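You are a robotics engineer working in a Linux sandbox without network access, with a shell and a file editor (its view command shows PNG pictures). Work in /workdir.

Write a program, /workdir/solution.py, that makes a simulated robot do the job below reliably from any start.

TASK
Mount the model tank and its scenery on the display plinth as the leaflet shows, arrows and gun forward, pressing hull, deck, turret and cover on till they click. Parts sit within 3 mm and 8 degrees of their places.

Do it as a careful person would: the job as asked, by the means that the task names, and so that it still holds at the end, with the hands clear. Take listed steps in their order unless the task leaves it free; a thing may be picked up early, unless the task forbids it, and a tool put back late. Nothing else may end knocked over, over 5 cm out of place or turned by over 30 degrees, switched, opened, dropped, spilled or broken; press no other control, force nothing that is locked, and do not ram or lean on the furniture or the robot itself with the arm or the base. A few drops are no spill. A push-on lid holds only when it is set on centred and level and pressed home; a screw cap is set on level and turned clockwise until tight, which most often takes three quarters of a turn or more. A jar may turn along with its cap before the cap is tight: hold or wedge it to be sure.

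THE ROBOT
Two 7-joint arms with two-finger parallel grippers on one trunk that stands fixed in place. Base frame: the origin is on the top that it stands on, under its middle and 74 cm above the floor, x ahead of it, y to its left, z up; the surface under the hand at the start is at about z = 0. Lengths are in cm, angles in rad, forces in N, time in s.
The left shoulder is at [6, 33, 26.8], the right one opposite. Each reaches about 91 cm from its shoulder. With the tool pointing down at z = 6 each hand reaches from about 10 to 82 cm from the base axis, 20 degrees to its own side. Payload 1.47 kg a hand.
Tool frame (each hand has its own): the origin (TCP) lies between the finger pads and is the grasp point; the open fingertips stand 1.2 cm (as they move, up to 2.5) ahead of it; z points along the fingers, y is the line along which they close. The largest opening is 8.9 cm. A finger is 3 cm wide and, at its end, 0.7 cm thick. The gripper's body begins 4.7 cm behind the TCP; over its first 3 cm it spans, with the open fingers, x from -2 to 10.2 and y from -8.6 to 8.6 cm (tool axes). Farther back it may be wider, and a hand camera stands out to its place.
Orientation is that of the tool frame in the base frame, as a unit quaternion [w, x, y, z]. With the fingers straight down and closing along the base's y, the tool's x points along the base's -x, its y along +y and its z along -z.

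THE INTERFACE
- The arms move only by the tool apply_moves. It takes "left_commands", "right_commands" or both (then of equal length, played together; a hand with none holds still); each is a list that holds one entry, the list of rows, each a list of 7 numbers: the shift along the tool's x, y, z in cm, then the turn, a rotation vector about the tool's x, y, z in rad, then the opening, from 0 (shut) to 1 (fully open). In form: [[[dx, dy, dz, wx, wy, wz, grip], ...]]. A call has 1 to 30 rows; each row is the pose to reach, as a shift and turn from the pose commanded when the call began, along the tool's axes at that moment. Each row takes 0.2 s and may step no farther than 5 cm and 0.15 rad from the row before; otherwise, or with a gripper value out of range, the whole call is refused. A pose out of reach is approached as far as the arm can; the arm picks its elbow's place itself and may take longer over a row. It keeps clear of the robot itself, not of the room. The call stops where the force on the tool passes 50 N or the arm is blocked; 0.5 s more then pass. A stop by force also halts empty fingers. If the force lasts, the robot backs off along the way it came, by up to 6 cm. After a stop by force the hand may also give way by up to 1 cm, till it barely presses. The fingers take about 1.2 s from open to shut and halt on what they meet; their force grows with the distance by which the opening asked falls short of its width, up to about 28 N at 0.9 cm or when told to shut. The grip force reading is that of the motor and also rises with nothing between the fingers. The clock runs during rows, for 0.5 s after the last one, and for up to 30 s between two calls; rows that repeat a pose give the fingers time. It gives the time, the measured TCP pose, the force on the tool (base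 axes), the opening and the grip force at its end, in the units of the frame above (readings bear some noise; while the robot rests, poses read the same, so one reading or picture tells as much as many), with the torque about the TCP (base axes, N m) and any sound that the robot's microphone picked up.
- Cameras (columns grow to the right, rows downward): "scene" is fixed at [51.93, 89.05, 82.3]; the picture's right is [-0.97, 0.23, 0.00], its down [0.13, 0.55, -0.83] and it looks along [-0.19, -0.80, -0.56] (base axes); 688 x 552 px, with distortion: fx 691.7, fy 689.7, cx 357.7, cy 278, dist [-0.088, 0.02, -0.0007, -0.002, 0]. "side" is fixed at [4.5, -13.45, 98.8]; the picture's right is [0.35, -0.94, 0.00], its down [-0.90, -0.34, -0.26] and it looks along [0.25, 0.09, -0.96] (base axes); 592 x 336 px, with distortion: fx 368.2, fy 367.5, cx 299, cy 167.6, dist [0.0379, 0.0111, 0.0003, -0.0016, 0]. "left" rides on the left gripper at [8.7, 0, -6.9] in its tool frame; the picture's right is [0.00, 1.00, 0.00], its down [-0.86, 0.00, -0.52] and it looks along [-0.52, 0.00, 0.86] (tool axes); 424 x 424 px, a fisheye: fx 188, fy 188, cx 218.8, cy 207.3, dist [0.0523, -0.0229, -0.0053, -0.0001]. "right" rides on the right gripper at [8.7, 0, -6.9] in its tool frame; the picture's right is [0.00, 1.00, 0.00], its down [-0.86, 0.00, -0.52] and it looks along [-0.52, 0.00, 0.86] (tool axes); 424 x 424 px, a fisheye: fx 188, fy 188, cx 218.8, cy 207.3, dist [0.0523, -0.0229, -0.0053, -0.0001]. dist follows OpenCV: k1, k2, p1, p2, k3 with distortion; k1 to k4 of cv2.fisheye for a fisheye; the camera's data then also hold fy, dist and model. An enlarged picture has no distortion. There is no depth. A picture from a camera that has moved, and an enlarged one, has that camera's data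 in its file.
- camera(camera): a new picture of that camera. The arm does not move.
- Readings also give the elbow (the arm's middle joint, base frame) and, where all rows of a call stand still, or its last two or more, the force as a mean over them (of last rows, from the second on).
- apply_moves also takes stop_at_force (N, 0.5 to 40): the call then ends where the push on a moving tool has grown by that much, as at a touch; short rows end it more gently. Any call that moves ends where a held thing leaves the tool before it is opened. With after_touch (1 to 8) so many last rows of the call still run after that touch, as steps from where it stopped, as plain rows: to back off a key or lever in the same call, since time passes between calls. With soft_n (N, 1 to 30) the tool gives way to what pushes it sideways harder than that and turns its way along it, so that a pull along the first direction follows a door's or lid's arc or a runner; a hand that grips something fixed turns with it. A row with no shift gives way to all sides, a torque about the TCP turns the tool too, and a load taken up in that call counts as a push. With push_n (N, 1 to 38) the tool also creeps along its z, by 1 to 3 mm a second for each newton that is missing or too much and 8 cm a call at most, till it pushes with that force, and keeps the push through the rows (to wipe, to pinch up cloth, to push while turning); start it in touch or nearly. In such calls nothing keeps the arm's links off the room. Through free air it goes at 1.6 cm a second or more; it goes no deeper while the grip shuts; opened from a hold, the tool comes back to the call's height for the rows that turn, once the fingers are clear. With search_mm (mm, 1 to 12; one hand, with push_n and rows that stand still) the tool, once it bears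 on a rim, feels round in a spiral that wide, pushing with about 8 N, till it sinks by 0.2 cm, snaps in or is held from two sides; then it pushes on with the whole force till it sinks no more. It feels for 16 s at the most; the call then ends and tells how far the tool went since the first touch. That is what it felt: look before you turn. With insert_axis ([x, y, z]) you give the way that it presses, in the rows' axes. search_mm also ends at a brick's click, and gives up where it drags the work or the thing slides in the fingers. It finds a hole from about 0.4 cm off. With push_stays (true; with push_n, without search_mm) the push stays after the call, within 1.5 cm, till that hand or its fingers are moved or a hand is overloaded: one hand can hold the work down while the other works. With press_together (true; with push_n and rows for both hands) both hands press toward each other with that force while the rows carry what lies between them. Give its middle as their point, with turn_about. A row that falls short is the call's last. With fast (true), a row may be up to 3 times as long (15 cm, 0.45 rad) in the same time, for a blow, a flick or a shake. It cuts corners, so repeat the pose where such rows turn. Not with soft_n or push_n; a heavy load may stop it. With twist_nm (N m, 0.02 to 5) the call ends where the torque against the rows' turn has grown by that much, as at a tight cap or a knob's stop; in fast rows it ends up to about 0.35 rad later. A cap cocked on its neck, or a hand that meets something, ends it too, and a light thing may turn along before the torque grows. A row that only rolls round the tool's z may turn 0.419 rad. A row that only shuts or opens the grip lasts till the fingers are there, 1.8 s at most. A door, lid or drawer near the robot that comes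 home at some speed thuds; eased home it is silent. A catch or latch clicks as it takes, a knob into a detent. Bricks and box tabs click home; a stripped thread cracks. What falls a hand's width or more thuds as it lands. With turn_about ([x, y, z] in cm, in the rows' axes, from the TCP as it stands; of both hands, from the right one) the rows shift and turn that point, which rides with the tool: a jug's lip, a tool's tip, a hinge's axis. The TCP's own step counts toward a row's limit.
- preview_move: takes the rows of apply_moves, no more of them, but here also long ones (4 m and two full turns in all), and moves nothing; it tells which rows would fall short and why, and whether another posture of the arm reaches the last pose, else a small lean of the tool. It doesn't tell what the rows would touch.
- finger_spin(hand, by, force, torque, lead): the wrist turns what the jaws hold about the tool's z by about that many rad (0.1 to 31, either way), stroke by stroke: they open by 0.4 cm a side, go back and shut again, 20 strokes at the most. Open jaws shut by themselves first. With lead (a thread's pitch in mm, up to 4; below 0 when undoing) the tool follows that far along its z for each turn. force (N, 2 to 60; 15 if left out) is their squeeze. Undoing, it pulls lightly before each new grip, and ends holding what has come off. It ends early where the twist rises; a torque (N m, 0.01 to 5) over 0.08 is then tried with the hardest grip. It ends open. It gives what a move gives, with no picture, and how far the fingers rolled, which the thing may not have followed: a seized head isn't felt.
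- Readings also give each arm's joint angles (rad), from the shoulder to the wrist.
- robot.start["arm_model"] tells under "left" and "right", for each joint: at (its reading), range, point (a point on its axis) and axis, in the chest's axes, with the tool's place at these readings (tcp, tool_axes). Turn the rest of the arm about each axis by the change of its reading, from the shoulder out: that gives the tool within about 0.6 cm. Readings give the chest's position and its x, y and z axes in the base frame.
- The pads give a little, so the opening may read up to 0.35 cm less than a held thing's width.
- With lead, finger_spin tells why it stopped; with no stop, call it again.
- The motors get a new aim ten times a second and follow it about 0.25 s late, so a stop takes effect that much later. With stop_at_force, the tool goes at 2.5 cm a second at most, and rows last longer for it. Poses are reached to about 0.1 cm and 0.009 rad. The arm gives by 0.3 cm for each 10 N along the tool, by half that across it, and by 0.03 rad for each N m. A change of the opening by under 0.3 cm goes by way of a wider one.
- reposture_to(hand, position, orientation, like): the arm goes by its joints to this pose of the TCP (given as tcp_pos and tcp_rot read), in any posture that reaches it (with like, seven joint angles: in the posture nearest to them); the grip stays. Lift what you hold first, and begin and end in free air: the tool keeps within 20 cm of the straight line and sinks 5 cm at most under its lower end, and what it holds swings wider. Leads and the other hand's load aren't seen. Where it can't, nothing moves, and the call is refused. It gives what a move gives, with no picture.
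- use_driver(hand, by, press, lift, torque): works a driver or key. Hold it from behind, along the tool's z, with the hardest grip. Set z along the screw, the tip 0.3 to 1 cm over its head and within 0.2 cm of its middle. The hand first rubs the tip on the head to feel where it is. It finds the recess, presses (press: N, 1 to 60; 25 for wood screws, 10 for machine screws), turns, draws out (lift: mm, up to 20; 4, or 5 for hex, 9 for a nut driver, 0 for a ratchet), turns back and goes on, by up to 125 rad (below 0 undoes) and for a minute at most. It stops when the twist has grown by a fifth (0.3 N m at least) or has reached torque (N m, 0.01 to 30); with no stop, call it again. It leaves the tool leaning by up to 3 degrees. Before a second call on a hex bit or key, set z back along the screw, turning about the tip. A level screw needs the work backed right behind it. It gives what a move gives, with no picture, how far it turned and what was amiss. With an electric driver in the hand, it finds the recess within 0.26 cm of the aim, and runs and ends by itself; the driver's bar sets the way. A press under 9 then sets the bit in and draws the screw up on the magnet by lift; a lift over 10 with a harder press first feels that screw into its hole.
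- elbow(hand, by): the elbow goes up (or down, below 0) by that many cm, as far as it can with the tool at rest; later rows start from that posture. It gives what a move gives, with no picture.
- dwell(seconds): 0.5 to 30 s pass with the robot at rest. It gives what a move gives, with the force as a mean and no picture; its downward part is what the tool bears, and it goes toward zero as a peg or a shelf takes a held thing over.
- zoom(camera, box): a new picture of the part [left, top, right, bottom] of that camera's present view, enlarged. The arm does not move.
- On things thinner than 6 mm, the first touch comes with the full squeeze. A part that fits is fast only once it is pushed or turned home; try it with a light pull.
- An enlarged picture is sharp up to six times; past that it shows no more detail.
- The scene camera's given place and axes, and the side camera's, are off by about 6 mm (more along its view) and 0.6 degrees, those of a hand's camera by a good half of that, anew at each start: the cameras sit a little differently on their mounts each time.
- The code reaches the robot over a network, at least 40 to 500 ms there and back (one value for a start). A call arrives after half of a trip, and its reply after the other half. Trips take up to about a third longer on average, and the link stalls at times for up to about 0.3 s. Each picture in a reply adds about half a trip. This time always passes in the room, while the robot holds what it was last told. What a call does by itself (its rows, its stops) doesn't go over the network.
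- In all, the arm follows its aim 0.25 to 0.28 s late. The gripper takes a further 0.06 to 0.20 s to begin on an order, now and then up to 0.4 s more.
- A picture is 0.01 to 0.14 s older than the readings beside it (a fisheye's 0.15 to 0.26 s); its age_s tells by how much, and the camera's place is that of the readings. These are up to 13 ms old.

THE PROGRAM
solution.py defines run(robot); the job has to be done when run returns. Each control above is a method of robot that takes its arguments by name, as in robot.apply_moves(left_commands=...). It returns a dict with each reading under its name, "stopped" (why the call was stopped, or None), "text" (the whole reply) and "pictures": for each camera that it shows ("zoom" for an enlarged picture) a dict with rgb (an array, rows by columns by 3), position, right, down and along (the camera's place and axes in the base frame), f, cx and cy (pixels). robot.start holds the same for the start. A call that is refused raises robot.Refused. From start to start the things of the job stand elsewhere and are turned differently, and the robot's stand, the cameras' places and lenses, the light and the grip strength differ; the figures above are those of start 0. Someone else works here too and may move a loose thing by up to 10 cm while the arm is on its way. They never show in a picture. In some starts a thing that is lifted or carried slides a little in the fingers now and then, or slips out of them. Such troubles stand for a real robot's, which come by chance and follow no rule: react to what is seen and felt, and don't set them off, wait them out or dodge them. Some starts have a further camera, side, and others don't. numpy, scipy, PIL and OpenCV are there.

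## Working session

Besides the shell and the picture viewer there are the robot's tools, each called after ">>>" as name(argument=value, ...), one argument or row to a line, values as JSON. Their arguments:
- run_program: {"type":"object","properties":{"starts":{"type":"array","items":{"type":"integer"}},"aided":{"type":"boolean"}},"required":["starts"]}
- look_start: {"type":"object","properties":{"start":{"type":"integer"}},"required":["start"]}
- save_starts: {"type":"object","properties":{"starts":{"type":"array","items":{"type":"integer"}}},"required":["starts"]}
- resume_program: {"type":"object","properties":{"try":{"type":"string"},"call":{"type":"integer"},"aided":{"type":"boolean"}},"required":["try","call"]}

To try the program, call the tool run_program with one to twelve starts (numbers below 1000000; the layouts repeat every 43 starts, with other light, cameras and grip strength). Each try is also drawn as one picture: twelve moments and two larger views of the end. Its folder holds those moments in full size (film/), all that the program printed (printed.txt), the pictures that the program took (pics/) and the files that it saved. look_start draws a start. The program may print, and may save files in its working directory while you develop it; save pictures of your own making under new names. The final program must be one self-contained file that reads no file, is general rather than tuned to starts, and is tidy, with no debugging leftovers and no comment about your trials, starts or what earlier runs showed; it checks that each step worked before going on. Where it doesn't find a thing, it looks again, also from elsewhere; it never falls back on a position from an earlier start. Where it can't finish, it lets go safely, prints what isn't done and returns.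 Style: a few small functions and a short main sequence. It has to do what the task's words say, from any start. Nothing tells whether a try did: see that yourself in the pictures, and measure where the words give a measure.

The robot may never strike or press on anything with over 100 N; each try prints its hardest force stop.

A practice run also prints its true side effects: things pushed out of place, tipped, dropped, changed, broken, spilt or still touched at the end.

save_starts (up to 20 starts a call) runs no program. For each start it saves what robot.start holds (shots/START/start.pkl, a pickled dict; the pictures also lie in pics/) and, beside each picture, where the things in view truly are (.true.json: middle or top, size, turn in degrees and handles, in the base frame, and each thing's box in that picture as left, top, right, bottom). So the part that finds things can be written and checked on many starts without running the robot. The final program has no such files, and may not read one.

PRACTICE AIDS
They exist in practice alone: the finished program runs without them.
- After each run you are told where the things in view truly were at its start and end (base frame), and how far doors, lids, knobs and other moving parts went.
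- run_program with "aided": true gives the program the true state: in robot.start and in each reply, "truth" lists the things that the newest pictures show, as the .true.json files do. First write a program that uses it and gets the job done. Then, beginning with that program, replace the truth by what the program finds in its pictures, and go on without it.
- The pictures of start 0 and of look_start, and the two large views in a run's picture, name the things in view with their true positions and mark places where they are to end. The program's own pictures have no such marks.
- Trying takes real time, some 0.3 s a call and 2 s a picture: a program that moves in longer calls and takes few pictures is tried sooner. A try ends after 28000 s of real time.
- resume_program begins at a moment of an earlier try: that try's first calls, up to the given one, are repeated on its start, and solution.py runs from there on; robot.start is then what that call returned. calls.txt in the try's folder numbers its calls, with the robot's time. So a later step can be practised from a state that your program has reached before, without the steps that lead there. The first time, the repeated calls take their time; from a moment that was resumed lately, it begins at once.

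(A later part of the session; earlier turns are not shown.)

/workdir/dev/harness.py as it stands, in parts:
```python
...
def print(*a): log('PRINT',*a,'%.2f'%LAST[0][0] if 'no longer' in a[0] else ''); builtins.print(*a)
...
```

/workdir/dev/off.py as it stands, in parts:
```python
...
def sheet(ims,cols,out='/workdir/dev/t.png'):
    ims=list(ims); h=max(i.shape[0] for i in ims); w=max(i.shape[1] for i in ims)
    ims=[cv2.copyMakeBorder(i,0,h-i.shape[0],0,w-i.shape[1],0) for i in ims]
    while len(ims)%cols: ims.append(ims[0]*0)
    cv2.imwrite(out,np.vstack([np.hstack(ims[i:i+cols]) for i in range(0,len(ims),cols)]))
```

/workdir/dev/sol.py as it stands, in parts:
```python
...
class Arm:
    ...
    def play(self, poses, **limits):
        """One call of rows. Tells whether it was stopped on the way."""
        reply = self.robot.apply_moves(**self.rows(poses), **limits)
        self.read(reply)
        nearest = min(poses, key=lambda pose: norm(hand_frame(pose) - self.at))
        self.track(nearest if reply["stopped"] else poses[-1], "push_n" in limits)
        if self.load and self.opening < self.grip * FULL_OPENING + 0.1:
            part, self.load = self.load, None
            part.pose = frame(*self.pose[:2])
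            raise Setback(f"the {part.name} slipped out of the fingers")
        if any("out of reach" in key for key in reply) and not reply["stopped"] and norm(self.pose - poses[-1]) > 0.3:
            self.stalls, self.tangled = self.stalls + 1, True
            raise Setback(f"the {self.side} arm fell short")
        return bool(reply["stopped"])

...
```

View /workdir/dev/t.png

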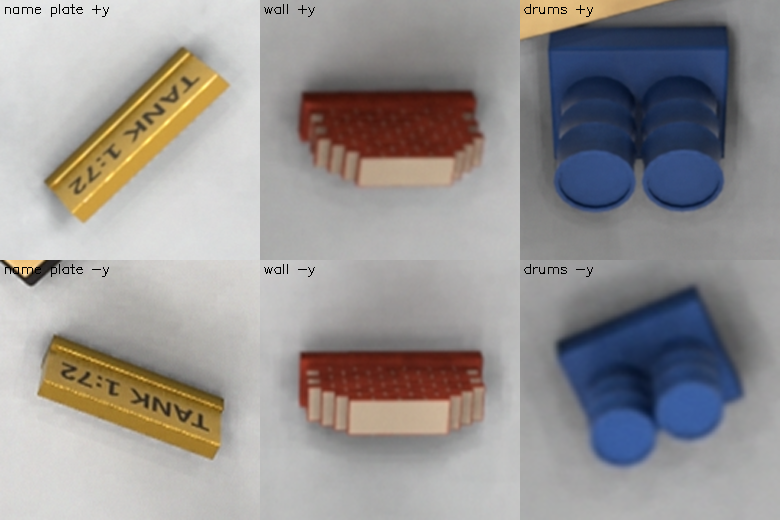

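>>> run_program(
  starts=[1108,1109,1111,1112,1113,1114,1115,1116,1117,1118,1119,1120],
)

```text
start 1108: the program ran to its end; ended at 608 s after 288 calls; force stops 0; side effects: none; picture: runs/099_start1108/film.png
truly, at the start (base frame, cm): display plinth middle [21.9, -2.0, 1.2], turned 177.0 degrees; miniature brick wall middle [39.2, 4.1, 1.2], turned -151.0 degrees; name plate middle [15.0, -25.4, 1.0], turned 66.0 degrees; miniature fir tree middle [32.8, -18.8, 2.1], turned -78.0 degrees; miniature oil drums middle [22.3, 18.6, 0.9], turned 36.0 degrees; tracked lower hull middle [18.7, -15.5, 0.9], turned 85.0 degrees; model deck middle [35.0, -13.0, 0.5], turned -175.0 degrees; model turret middle [44.2, -33.6, 0.7], turned -100.0 degrees; clear display cover middle [30.7, 12.2, 2.9], turned -2.0 degrees; display case leaflet middle [59.5, -11.0, 13.3], turned -92.0 degrees; toy tank carton middle [67.0, 29.1, 15.0], turned -92.0 degrees; toy tank carton middle [67.0, 29.5, 5.0], turned -89.0 degrees; turret roof middle [36.6, 45.1, 0.8], turned -84.0 degrees; commander figure middle [45.0, 46.0, 1.7], turned -90.0 degrees; toy turret middle [27.0, 45.1, 1.0], turned -95.0 degrees
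truly, at the end (base frame, cm): display plinth middle [22.2, -2.2, 1.2], turned 178.0 degrees; miniature brick wall middle [29.3, -4.2, 2.5], turned 178.0 degrees; name plate middle [29.2, -0.7, 2.3], turned -2.0 degrees; miniature fir tree middle [14.1, -3.1, 3.4], turned -83.0 degrees; miniature oil drums middle [14.3, -0.6, 2.2], turned -3.0 degrees; tracked lower hull middle [21.4, -2.2, 2.7], turned 177.0 degrees; model deck middle [21.4, -2.2, 3.8], turned 178.0 degrees; model turret middle [24.4, -2.3, 4.6], turned 177.0 degrees; clear display cover middle [22.2, -2.2, 3.9], turned -2.0 degrees; toy tank carton middle [67.0, 29.1, 15.0], turned -92.0 degrees; commander figure middle [45.0, 46.0, 1.7], turned -90.0 degrees
All parts are mounted.

start 1109: the program ran to its end; ended at 1618 s after 745 calls; force stops 0; side effects: none; picture: runs/099_start1109/film.png
truly, at the start (base frame, cm): display plinth middle [28.6, -2.8, 1.2], turned 14.0 degrees; miniature brick wall middle [43.4, -27.2, 1.2], turned 48.0 degrees; name plate middle [31.5, -15.7, 1.0], turned -38.0 degrees; miniature fir tree middle [46.9, 17.8, 2.1], turned 150.0 degrees; miniature oil drums middle [42.0, -10.2, 0.9], turned -154.0 degrees; tracked lower hull middle [21.1, -30.8, 0.9], turned 110.0 degrees; model deck middle [29.8, -26.7, 0.5], turned -91.0 degrees; model turret middle [17.5, -17.1, 0.7], turned -58.0 degrees; clear display cover middle [39.2, 10.0, 2.9], turned -5.0 degrees; display case leaflet middle [64.4, -6.6, 13.3], turned -91.0 degrees; toy tank carton middle [67.0, 29.1, 15.0], turned -92.0 degrees; toy tank carton middle [67.0, 29.5, 5.0], turned -89.0 degrees
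truly, at the end (base frame, cm): display plinth middle [28.1, -0.6, 1.2], turned 22.0 degrees; miniature brick wall middle [20.8, -1.8, 2.5], turned 22.0 degrees; name plate middle [22.4, -4.9, 2.3], turned 22.0 degrees; miniature fir tree middle [35.1, 3.6, 3.4], turned 173.0 degrees; miniature oil drums middle [36.0, 1.2, 2.2], turned 22.0 degrees; tracked lower hull middle [28.9, -0.3, 2.7], turned 22.0 degrees; model deck middle [27.9, -12.0, 2.0], turned 16.0 degrees; model turret middle [17.5, -17.1, 0.7], turned -58.0 degrees; clear display cover middle [39.1, 10.8, 2.9], turned -8.0 degrees; toy tank carton middle [67.0, 29.1, 15.0], turned -92.0 degrees; commander figure middle [45.0, 46.0, 1.7], turned -90.0 degrees
Setback: the deck slipped out of the fingers.
Setback: the fingers met something on their way down to the deck.
Setback: the fingers met something on their way down to the deck.
Setback: the fingers met something on their way down to the deck.
Setback: the fingers did not close on the deck.
Setback: the fingers met something on their way down to the deck.
Setback: the fingers met something on their way down to the deck.
Setback: the fingers did not close on the deck.
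Setback: the fingers did not close on the deck.
Setback: the fingers did not close on the deck.
Setback: the fingers met something on their way down to the deck.
Setback: the deck did not show at the expected place.
Not mounted: deck, turret, cover.

start 1111: the program ran to its end; ended at 780 s after 346 calls; force stops 0; side effects: none; picture: runs/099_start1111/film.png
truly, at the start (base frame, cm): display plinth middle [17.4, -2.4, 1.2], turned 16.0 degrees; miniature brick wall middle [30.4, -11.3, 1.2], turned 7.0 degrees; name plate middle [40.4, -5.5, 1.0], turned -154.0 degrees; miniature fir tree middle [34.4, -2.1, 2.1], turned -141.0 degrees; miniature oil drums middle [33.7, -16.1, 0.9], turned -86.0 degrees; tracked lower hull middle [20.9, -31.5, 0.9], turned -79.0 degrees; model deck middle [28.1, -20.5, 0.5], turned -92.0 degrees; model turret middle [45.0, -14.6, 0.7], turned 106.0 degrees; clear display cover middle [39.8, 19.3, 2.9], turned -57.0 degrees; display case leaflet middle [64.2, -8.5, 13.3], turned -90.0 degrees; toy tank carton middle [67.0, 29.1, 15.0], turned -92.0 degrees
truly, at the end (base frame, cm): display plinth middle [17.7, -2.1, 1.2], turned 16.0 degrees; miniature brick wall middle [10.4, -2.5, 2.5], turned 16.0 degrees; name plate middle [11.6, -5.8, 2.3], turned 16.0 degrees; miniature fir tree middle [25.1, 1.4, 3.4], turned -88.0 degrees; miniature oil drums middle [25.8, -1.1, 2.2], turned -164.0 degrees; tracked lower hull middle [18.5, -1.9, 2.7], turned 16.0 degrees; model deck middle [18.5, -1.9, 3.8], turned 17.0 degrees; model turret middle [15.6, -2.8, 4.6], turned 16.0 degrees; clear display cover middle [17.7, -2.1, 3.9], turned -164.0 degrees; toy tank carton middle [67.0, 29.1, 15.0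], turned -92.0 degrees; commander figure middle [45.0, 46.0, 1.7], turned -90.0 degrees
All parts are mounted.

start 1112: the program ran to its end; ended at 721 s after 356 calls; force stops 0; side effects: none; picture: runs/099_start1112/film.png
truly, at the start (base frame, cm): display plinth middle [26.1, -1.0, 1.2], turned -3.0 degrees; miniature brick wall middle [19.6, 8.2, 1.2], turned -23.0 degrees; name plate middle [29.6, -11.7, 1.0], turned 50.0 degrees; miniature fir tree middle [39.8, -15.4, 2.1], turned -178.0 degrees; miniature oil drums middle [23.9, -9.3, 0.9], turned 28.0 degrees; tracked lower hull middle [16.3, -17.8, 0.9], turned -86.0 degrees; model deck middle [45.0, -17.4, 0.5], turned -94.0 degrees; model turret middle [33.2, -36.5, 0.7], turned -165.0 degrees; clear display cover middle [32.1, 16.3, 2.9], turned -101.0 degrees; display case leaflet middle [60.6, -11.0, 13.3], turned -91.0 degrees; toy tank carton middle [67.0, 29.1, 15.0], turned -92.0 degrees; toy tank carton middle [67.0, 29.5, 5.0], turned -89.0 degrees; commander figure middle [45.0, 46.0, 1.7], turned -90.0 degrees; turret roof middle [36.6, 45.1, 0.8], turned -84.0 degrees
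truly, at the end (base frame, cm): display plinth middle [26.5, -1.3, 1.2], turned -2.0 degrees; miniature brick wall middle [19.4, 0.7, 2.5], turned 178.0 degrees; name plate middle [19.5, -2.8, 2.3], turned -2.0 degrees; miniature fir tree middle [34.6, -0.3, 3.4], turned -179.0 degrees; miniature oil drums middle [34.4, -2.9, 2.2], turned -2.0 degrees; tracked lower hull middle [27.3, -1.3, 2.7], turned -2.0 degrees; model deck middle [27.3, -1.3, 3.8], turned -2.0 degrees; model turret middle [24.2, -1.2, 4.6], turned -2.0 degrees; clear display cover middle [26.5, -1.3, 3.9], turned -2.0 degrees; toy tank carton middle [67.0, 29.1, 15.0], turned -92.0 degrees; commander figure middle [45.0, 46.0, 1.7], turned -90.0 degrees
Setback: the cover slipped out of the fingers.
All parts are mounted.

start 1113: the program ran to its end; ended at 1140 s after 539 calls; force stops 0; side effects: none; picture: runs/099_start1113/film.png
truly, at the start (base frame, cm): display plinth middle [25.5, -1.1, 1.2], turned 90.0 degrees; miniature brick wall middle [18.0, -3.5, 1.2], turned -102.0 degrees; name plate middle [37.6, -9.0, 1.0], turned 135.0 degrees; miniature fir tree middle [32.6, -12.0, 2.1], turned -139.0 degrees; miniature oil drums middle [41.2, -16.3, 0.9], turned -137.0 degrees; tracked lower hull middle [31.6, -25.0, 0.9], turned 122.0 degrees; model deck middle [22.9, -29.0, 0.5], turned 92.0 degrees; model turret middle [36.9, -36.4, 0.7], turned 30.0 degrees; clear display cover middle [44.6, 0.8, 2.9], turned 92.0 degrees; display case leaflet middle [63.6, -10.3, 13.3], turned -92.0 degrees; toy tank carton middle [67.0, 24.1, 15.0], turned -92.0 degrees; toy tank carton middle [67.0, 24.5, 5.0], turned -89.0 degrees
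truly, at the end (base frame, cm): display plinth middle [25.8, -1.0, 1.2], turned 90.0 degrees; miniature brick wall middle [24.1, -8.2, 2.5], turned -90.0 degrees; name plate middle [27.5, -7.9, 2.3], turned -90.0 degrees; miniature fir tree middle [24.5, 7.1, 3.4], turned -141.0 degrees; miniature oil drums middle [27.1, 7.0, 2.2], turned -90.0 degrees; tracked lower hull middle [25.8, -0.2, 2.7], turned 90.0 degrees; model deck middle [25.8, -0.2, 3.8], turned 90.0 degrees; model turret middle [25.8, -3.3, 4.6], turned 90.0 degrees; clear display cover middle [25.8, -1.0, 3.9], turned 90.0 degrees; toy tank leaflet middle [63.9, 60.5, 13.3], turned -90.0 degrees; commander figure middle [45.0, 41.0, 1.7], turned -90.0 degrees
Setback: the name plate slipped out of the fingers.
Setback: the name plate slipped out of the fingers.
Setback: the drums slipped out of the fingers.
Setback: the drums slipped out of the fingers.
Setback: the drums did not show at the expected place.
Setback: the drums did not show at the expected place.
Setback: the drums slipped out of the fingers.
All parts are mounted.

start 1114: the program ran to its end; ended at 541 s after 259 calls; force stops 0; side effects: none; picture: runs/099_start1114/film.png
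truly, at the start (base frame, cm): display plinth middle [16.7, -10.7, 1.2], turned 0.0 degrees; miniature brick wall middle [28.7, -20.9, 1.2], turned -119.0 degrees; name plate middle [36.5, 11.2, 1.0], turned 137.0 degrees; miniature fir tree middle [30.0, 8.0, 2.1], turned -127.0 degrees; miniature oil drums middle [33.3, -3.1, 0.9], turned -108.0 degrees; tracked lower hull middle [25.9, -31.8, 0.9], turned -34.0 degrees; model deck middle [40.1, -26.1, 0.5], turned 75.0 degrees; model turret middle [38.9, -9.1, 0.7], turned -4.0 degrees; clear display cover middle [22.6, 17.9, 2.9], turned 172.0 degrees; display case leaflet middle [58.4, -8.0, 13.3], turned -92.0 degrees; toy tank carton middle [62.0, 29.1, 15.0], turned -92.0 degrees; toy tank carton middle [62.0, 29.5, 5.0], turned -89.0 degrees; turret roof middle [31.5, 45.1, 0.8], turned -84.0 degrees; commander figure middle [40.0, 46.0, 1.7], turned -90.0 degrees
truly, at the end (base frame, cm): display plinth middle [16.8, -10.8, 1.2], turned 0.0 degrees; miniature brick wall middle [9.6, -9.1, 2.5], turned 0.0 degrees; name plate middle [9.9, -12.6, 2.3], turned 0.0 degrees; miniature fir tree middle [24.9, -9.5, 3.4], turned -110.0 degrees; miniature oil drums middle [24.8, -12.1, 2.2], turned 180.0 degrees; tracked lower hull middle [17.6, -10.8, 2.7], turned 0.0 degrees; model deck middle [17.6, -10.8, 3.8], turned 0.0 degrees; model turret middle [14.6, -10.8, 4.6], turned 0.0 degrees; clear display cover middle [16.8, -10.8, 3.9], turned -180.0 degrees; toy tank carton middle [62.0, 29.1, 15.0], turned -92.0 degrees; toy tank leaflet middle [58.9, 65.5, 13.3], turned -90.0 degrees; commander figure middle [40.0, 46.0, 1.7], turned -90.0 degrees
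All parts are mounted.

start 1115: the program ran to its end; ended at 798 s after 347 calls; force stops 0; side effects: none; picture: runs/099_start1115/film.png
truly, at the start (base frame, cm): display plinth middle [26.5, 23.1, 1.2], turned 176.0 degrees; miniature brick wall middle [11.0, -14.3, 1.2], turned 32.0 degrees; name plate middle [22.7, -21.8, 1.0], turned 144.0 degrees; miniature fir tree middle [29.9, -20.1, 2.1], turned 130.0 degrees; miniature oil drums middle [38.1, -8.7, 0.9], turned 34.0 degrees; tracked lower hull middle [45.0, -19.3, 0.9], turned 74.0 degrees; model deck middle [23.4, -8.4, 0.5], turned 148.0 degrees; model turret middle [33.8, -31.9, 0.7], turned 37.0 degrees; clear display cover middle [38.6, 8.5, 2.9], turned 150.0 degrees; toy tank carton middle [67.0, 29.1, 15.0], turned -92.0 degrees; display case leaflet middle [63.9, -7.5, 13.3], turned -90.0 degrees; toy tank carton middle [67.0, 29.5, 5.0], turned -89.0 degrees; turret roof middle [36.6, 45.1, 0.8], turned -84.0 degrees; commander figure middle [45.0, 46.0, 1.7], turned -90.0 degrees; toy turret middle [27.0, 45.1, 1.0], turned -95.0 degrees
truly, at the end (base frame, cm): display plinth middle [26.8, 23.2, 1.2], turned 175.0 degrees; miniature brick wall middle [33.8, 20.9, 2.5], turned -5.0 degrees; name plate middle [33.8, 24.4, 2.3], turned -5.0 degrees; miniature fir tree middle [18.6, 22.6, 3.4], turned -115.0 degrees; miniature oil drums middle [18.9, 25.2, 2.2], turned 175.0 degrees; tracked lower hull middle [26.0, 23.2, 2.7], turned 175.0 degrees; model deck middle [26.0, 23.2, 3.8], turned 175.0 degrees; model turret middle [29.0, 23.0, 4.6], turned 175.0 degrees; clear display cover middle [26.8, 23.2, 3.9], turned 175.0 degrees; toy tank carton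 middle [67.0, 29.1, 15.0], turned -92.0 degrees; commander figure middle [45.0, 46.0, 1.7], turned -90.0 degrees
Setback: the right arm fell short.
Setback: the hull slipped out of the fingers.
All parts are mounted.

start 1116: the program ran to its end; ended at 585 s after 293 calls; force stops 0; side effects: none; picture: runs/099_start1116/film.png
truly, at the start (base frame, cm): display plinth middle [17.2, 1.5, 1.2], turned 7.0 degrees; miniature brick wall middle [41.9, -26.5, 1.2], turned 109.0 degrees; name plate middle [29.2, -24.0, 1.0], turned 129.0 degrees; miniature fir tree middle [25.9, -31.4, 2.1], turned 76.0 degrees; miniature oil drums middle [9.2, -19.3, 0.9], turned 142.0 degrees; tracked lower hull middle [35.8, -5.4, 0.9], turned -48.0 degrees; model deck middle [16.4, -15.1, 0.5], turned -101.0 degrees; model turret middle [31.3, -37.8, 0.7], turned 170.0 degrees; clear display cover middle [22.9, 17.5, 2.9], turned -156.0 degrees; toy tank carton middle [62.0, 24.1, 15.0], turned -92.0 degrees; display case leaflet middle [57.7, -14.8, 13.3], turned -91.0 degrees; toy tank carton middle [62.0, 24.5, 5.0], turned -89.0 degrees; commander figure middle [40.0, 41.0, 1.7], turned -90.0 degrees; turret roof middle [31.5, 40.1, 0.8], turned -84.0 degrees
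truly, at the end (base frame, cm): display plinth middle [17.6, 1.3, 1.2], turned 7.0 degrees; miniature brick wall middle [10.2, 2.1, 2.5], turned 7.0 degrees; name plate middle [11.0, -1.3, 2.3], turned -173.0 degrees; miniature fir tree middle [25.4, 3.7, 3.4], turned 99.0 degrees; miniature oil drums middle [25.7, 1.1, 2.2], turned 7.0 degrees; tracked lower hull middle [18.4, 1.5, 2.7], turned 7.0 degrees; model deck middle [18.4, 1.4, 3.8], turned 7.0 degrees; model turret middle [15.3, 1.1, 4.6], turned 7.0 degrees; clear display cover middle [17.6, 1.3, 3.9], turned -173.0 degrees; toy tank leaflet middle [58.9, 60.5, 13.3], turned -90.0 degrees; toy tank carton middle [62.0, 24.1, 15.0], turned -92.0 degrees
All parts are mounted.

start 1117: the program ran to its end; ended at 642 s after 303 calls; force stops 0; side effects: none; picture: runs/099_start1117/film.png
truly, at the start (base frame, cm): display plinth middle [28.1, -47.6, 1.2], turned -92.0 degrees; miniature brick wall middle [20.1, -36.8, 1.2], turned 104.0 degrees; name plate middle [49.7, -57.3, 1.0], turned -38.0 degrees; miniature fir tree middle [36.1, -47.3, 2.1], turned -91.0 degrees; miniature oil drums middle [36.4, -51.9, 0.9], turned -115.0 degrees; tracked lower hull middle [8.3, -63.7, 0.9], turned 125.0 degrees; model deck middle [19.5, -53.8, 0.5], turned -71.0 degrees; model turret middle [42.6, -66.2, 0.7], turned -86.0 degrees; clear display cover middle [41.9, -24.4, 2.9], turned -94.0 degrees; toy tank carton middle [67.0, -10.9, 15.0], turned -92.0 degrees; commander figure middle [45.0, 6.0, 1.7], turned -90.0 degrees; turret roof middle [36.5, 5.1, 0.8], turned -84.0 degrees; toy tank carton middle [67.0, -10.5, 5.0], turned -89.0 degrees; toy turret middle [27.0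, 5.1, 1.0], turned -95.0 degrees; toy tank leaflet middle [63.9, 25.5, 13.3], turned -90.0 degrees; toy tank chassis middle [28.5, 22.5, 3.0], turned -90.0 degrees
truly, at the end (base frame, cm): display plinth middle [28.4, -48.5, 1.2], turned -91.0 degrees; miniature brick wall middle [30.2, -41.4, 2.5], turned 89.0 degrees; name plate middle [26.7, -41.6, 2.3], turned -91.0 degrees; miniature fir tree middle [29.5, -56.6, 3.4], turned -46.0 degrees; miniature oil drums middle [26.9, -56.5, 2.2], turned -91.0 degrees; tracked lower hull middle [28.4, -49.4, 2.7], turned -91.0 degrees; model deck middle [28.4, -49.3, 3.8], turned -91.0 degrees; model turret middle [28.4, -46.3, 4.6], turned -91.0 degrees; clear display cover middle [28.4, -48.5, 3.9], turned 89.0 degrees
Setback: the turret slipped out of the fingers.
All parts are mounted.

start 1118: the program ran to its end; ended at 676 s after 321 calls; force stops 0; side effects: none; picture: runs/099_start1118/film.png
truly, at the start (base frame, cm): display plinth middle [29.6, -13.4, 1.2], turned -180.0 degrees; miniature brick wall middle [33.8, 7.0, 1.2], turned -139.0 degrees; name plate middle [43.3, -4.6, 1.0], turned -153.0 degrees; miniature fir tree middle [48.4, -7.3, 2.1], turned 88.0 degrees; miniature oil drums middle [19.9, -2.7, 0.9], turned -32.0 degrees; tracked lower hull middle [8.2, -18.5, 0.9], turned 90.0 degrees; model deck middle [22.1, -27.9, 0.5], turned -56.0 degrees; model turret middle [43.6, -27.7, 0.7], turned 40.0 degrees; clear display cover middle [18.4, 11.4, 2.9], turned -53.0 degrees; display case leaflet middle [64.4, -8.6, 13.3], turned -89.0 degrees; toy tank carton middle [67.0, 29.1, 15.0], turned -92.0 degrees
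truly, at the end (base frame, cm): display plinth middle [30.0, -13.7, 1.2], turned -179.0 degrees; miniature brick wall middle [37.2, -15.3, 2.5], turned -179.0 degrees; name plate middle [36.8, -11.8, 2.3], turned 1.0 degrees; miniature fir tree middle [21.9, -15.1, 3.4], turned 80.0 degrees; miniature oil drums middle [21.9, -12.5, 2.2], turned -179.0 degrees; tracked lower hull middle [29.2, -13.7, 2.7], turned -179.0 degrees; model deck middle [29.2, -13.7, 3.8], turned -179.0 degrees; model turret middle [32.2, -13.7, 4.6], turned -179.0 degrees; clear display cover middle [30.0, -13.7, 3.9], turned -179.0 degrees; toy tank carton middle [67.0, 29.1, 15.0], turned -92.0 degrees; commander figure middle [45.0, 46.0, 1.7], turned -90.0 degrees
Setback: the cover slipped out of the fingers.
All parts are mounted.

start 1119: the program ran to its end; ended at 559 s after 268 calls; force stops 0; side effects: none; picture: runs/099_start1119/film.png
truly, at the start (base frame, cm): display plinth middle [15.2, -11.3, 1.2], turned 155.0 degrees; miniature brick wall middle [42.4, -27.4, 1.2], turned -60.0 degrees; name plate middle [46.4, -36.4, 1.0], turned -130.0 degrees; miniature fir tree middle [29.2, -8.9, 2.1], turned 65.0 degrees; miniature oil drums middle [30.8, -1.8, 0.9], turned 91.0 degrees; tracked lower hull middle [24.6, -32.4, 0.9], turned 32.0 degrees; model deck middle [37.1, -25.6, 0.5], turned 87.0 degrees; model turret middle [42.8, -13.0, 0.7], turned -113.0 degrees; clear display cover middle [29.2, 21.3, 2.9], turned 143.0 degrees; display case leaflet middle [62.4, -10.9, 13.3], turned -92.0 degrees; toy tank carton middle [67.0, 29.1, 15.0], turned -92.0 degrees; toy tank carton middle [67.0, 29.5, 5.0], turned -89.0 degrees
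truly, at the end (base frame, cm): display plinth middle [15.6, -11.3, 1.2], turned 154.0 degrees; miniature brick wall middle [21.3, -16.0, 2.5], turned -26.0 degrees; name plate middle [22.5, -12.8, 2.3], turned -26.0 degrees; miniature fir tree middle [7.7, -8.9, 3.4], turned 104.0 degrees; miniature oil drums middle [8.9, -6.6, 2.2], turned -26.0 degrees; tracked lower hull middle [14.8, -11.0, 2.7], turned 154.0 degrees; model deck middle [14.8, -11.0, 3.8], turned 154.0 degrees; model turret middle [17.6, -12.3, 4.6], turned 154.0 degrees; clear display cover middle [15.6, -11.3, 3.9], turned 154.0 degrees; toy tank carton middle [67.0, 29.1, 15.0], turned -92.0 degrees; commander figure middle [45.0, 46.0, 1.7], turned -90.0 degrees
All parts are mounted.

start 1120: the program ran to its end; ended at 565 s after 262 calls; force stops 0; side effects: none; picture: runs/099_start1120/film.png
truly, at the start (base frame, cm): display plinth middle [19.4, -0.6, 1.2], turned -179.0 degrees; miniature brick wall middle [10.5, -21.1, 1.2], turned 31.0 degrees; name plate middle [42.6, -13.5, 1.0], turned 53.0 degrees; miniature fir tree middle [50.0, -14.1, 2.1], turned 50.0 degrees; miniature oil drums middle [37.1, -14.3, 0.9], turned -108.0 degrees; tracked lower hull middle [22.8, -22.6, 0.9], turned 94.0 degrees; model deck middle [37.5, -22.7, 0.5], turned -86.0 degrees; model turret middle [28.6, -11.7, 0.7], turned -30.0 degrees; clear display cover middle [30.8, 21.2, 2.9], turned -67.0 degrees; display case leaflet middle [64.7, -13.3, 13.3], turned -90.0 degrees; toy tank carton middle [67.0, 29.1, 15.0], turned -92.0 degrees
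truly, at the end (base frame, cm): display plinth middle [19.9, -0.4, 1.2], turned -180.0 degrees; miniature brick wall middle [27.1, -2.1, 2.5], turned 0.0 degrees; name plate middle [26.7, 1.4, 2.3], turned 0.0 degrees; miniature fir tree middle [11.8, -1.8, 3.4], turned 25.0 degrees; miniature oil drums middle [11.9, 0.8, 2.2], turned -180.0 degrees; tracked lower hull middle [19.1, -0.5, 2.7], turned -180.0 degrees; model deck middle [19.1, -0.5, 3.8], turned -180.0 degrees; model turret middle [22.1, -0.4, 4.6], turned -180.0 degrees; clear display cover middle [19.9, -0.4, 3.9], turned -180.0 degrees; toy tank carton middle [67.0, 29.1, 15.0], turned -92.0 degrees; commander figure middle [45.0, 46.0, 1.7], turned -90.0 degrees
All parts are mounted.
```

```bash
cd /workdir/dev; cat > z6.py <<'E'
from off import *
fs=sorted(glob.glob('/workdir/runs/099_start1109/pics/*_zoom.png')); fs=[f for f in fs if int(f.split('/')[-1][:3])>235]
print(len(fs)); ims=[]
for f in fs[:18]+fs[18::len(fs)//17][:17]+fs[-1:]:
    im=cv2.resize(cv2.imread(f),(210,210),interpolation=cv2.INTER_AREA); cv2.putText(im,f.split('/')[-1][:3],(3,13),0,.45,(0,0,255)); ims.append(im)
sheet(ims,6)
E
python3 z6.py; sed -n '205,262p' ../runs/099_start1109/calls.txt | tr '\n' ';' | sed 's/apply_moves/am/g'
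```

```text
145
205 422.6 s am;206 429.1 s am;207 429.2 s zoom;208 430.5 s am;209 434.1 s am;210 434.1 s zoom;211 436.1 s am;212 438.0 s am;213 438.8 s am;214 440.4 s am;215 442.3 s am;216 448.9 s am;217 451.5 s am;218 451.6 s zoom;219 453.3 s am;220 456.7 s am;221 461.3 s am;222 462.6 s am;223 464.7 s am;224 469.3 s am;225 470.8 s am;226 471.8 s am;227 473.6 s am;228 475.0 s am;229 475.1 s preview_move;230 481.7 s am;231 485.5 s am;232 485.5 s zoom;233 486.9 s am;234 490.4 s am;235 490.5 s zoom;236 492.5 s am;237 494.4 s am;238 495.2 s am;239 496.8 s am;240 498.9 s am;241 503.3 s am;242 504.5 s am;243 505.7 s am;244 507.4 s am;245 511.8 s am;246 511.9 s camera;247 514.8 s am;248 514.9 s zoom;249 517.5 s am;250 517.6 s zoom;251 524.3 s am;252 524.3 s preview_move;253 527.9 s am;254 534.7 s am;255 534.7 s zoom;256 536.0 s am;257 538.5 s am;258 539.5 s am;259 541.1 s am;260 542.5 s am;261 546.9 s am;262 547.0 s camera;
```

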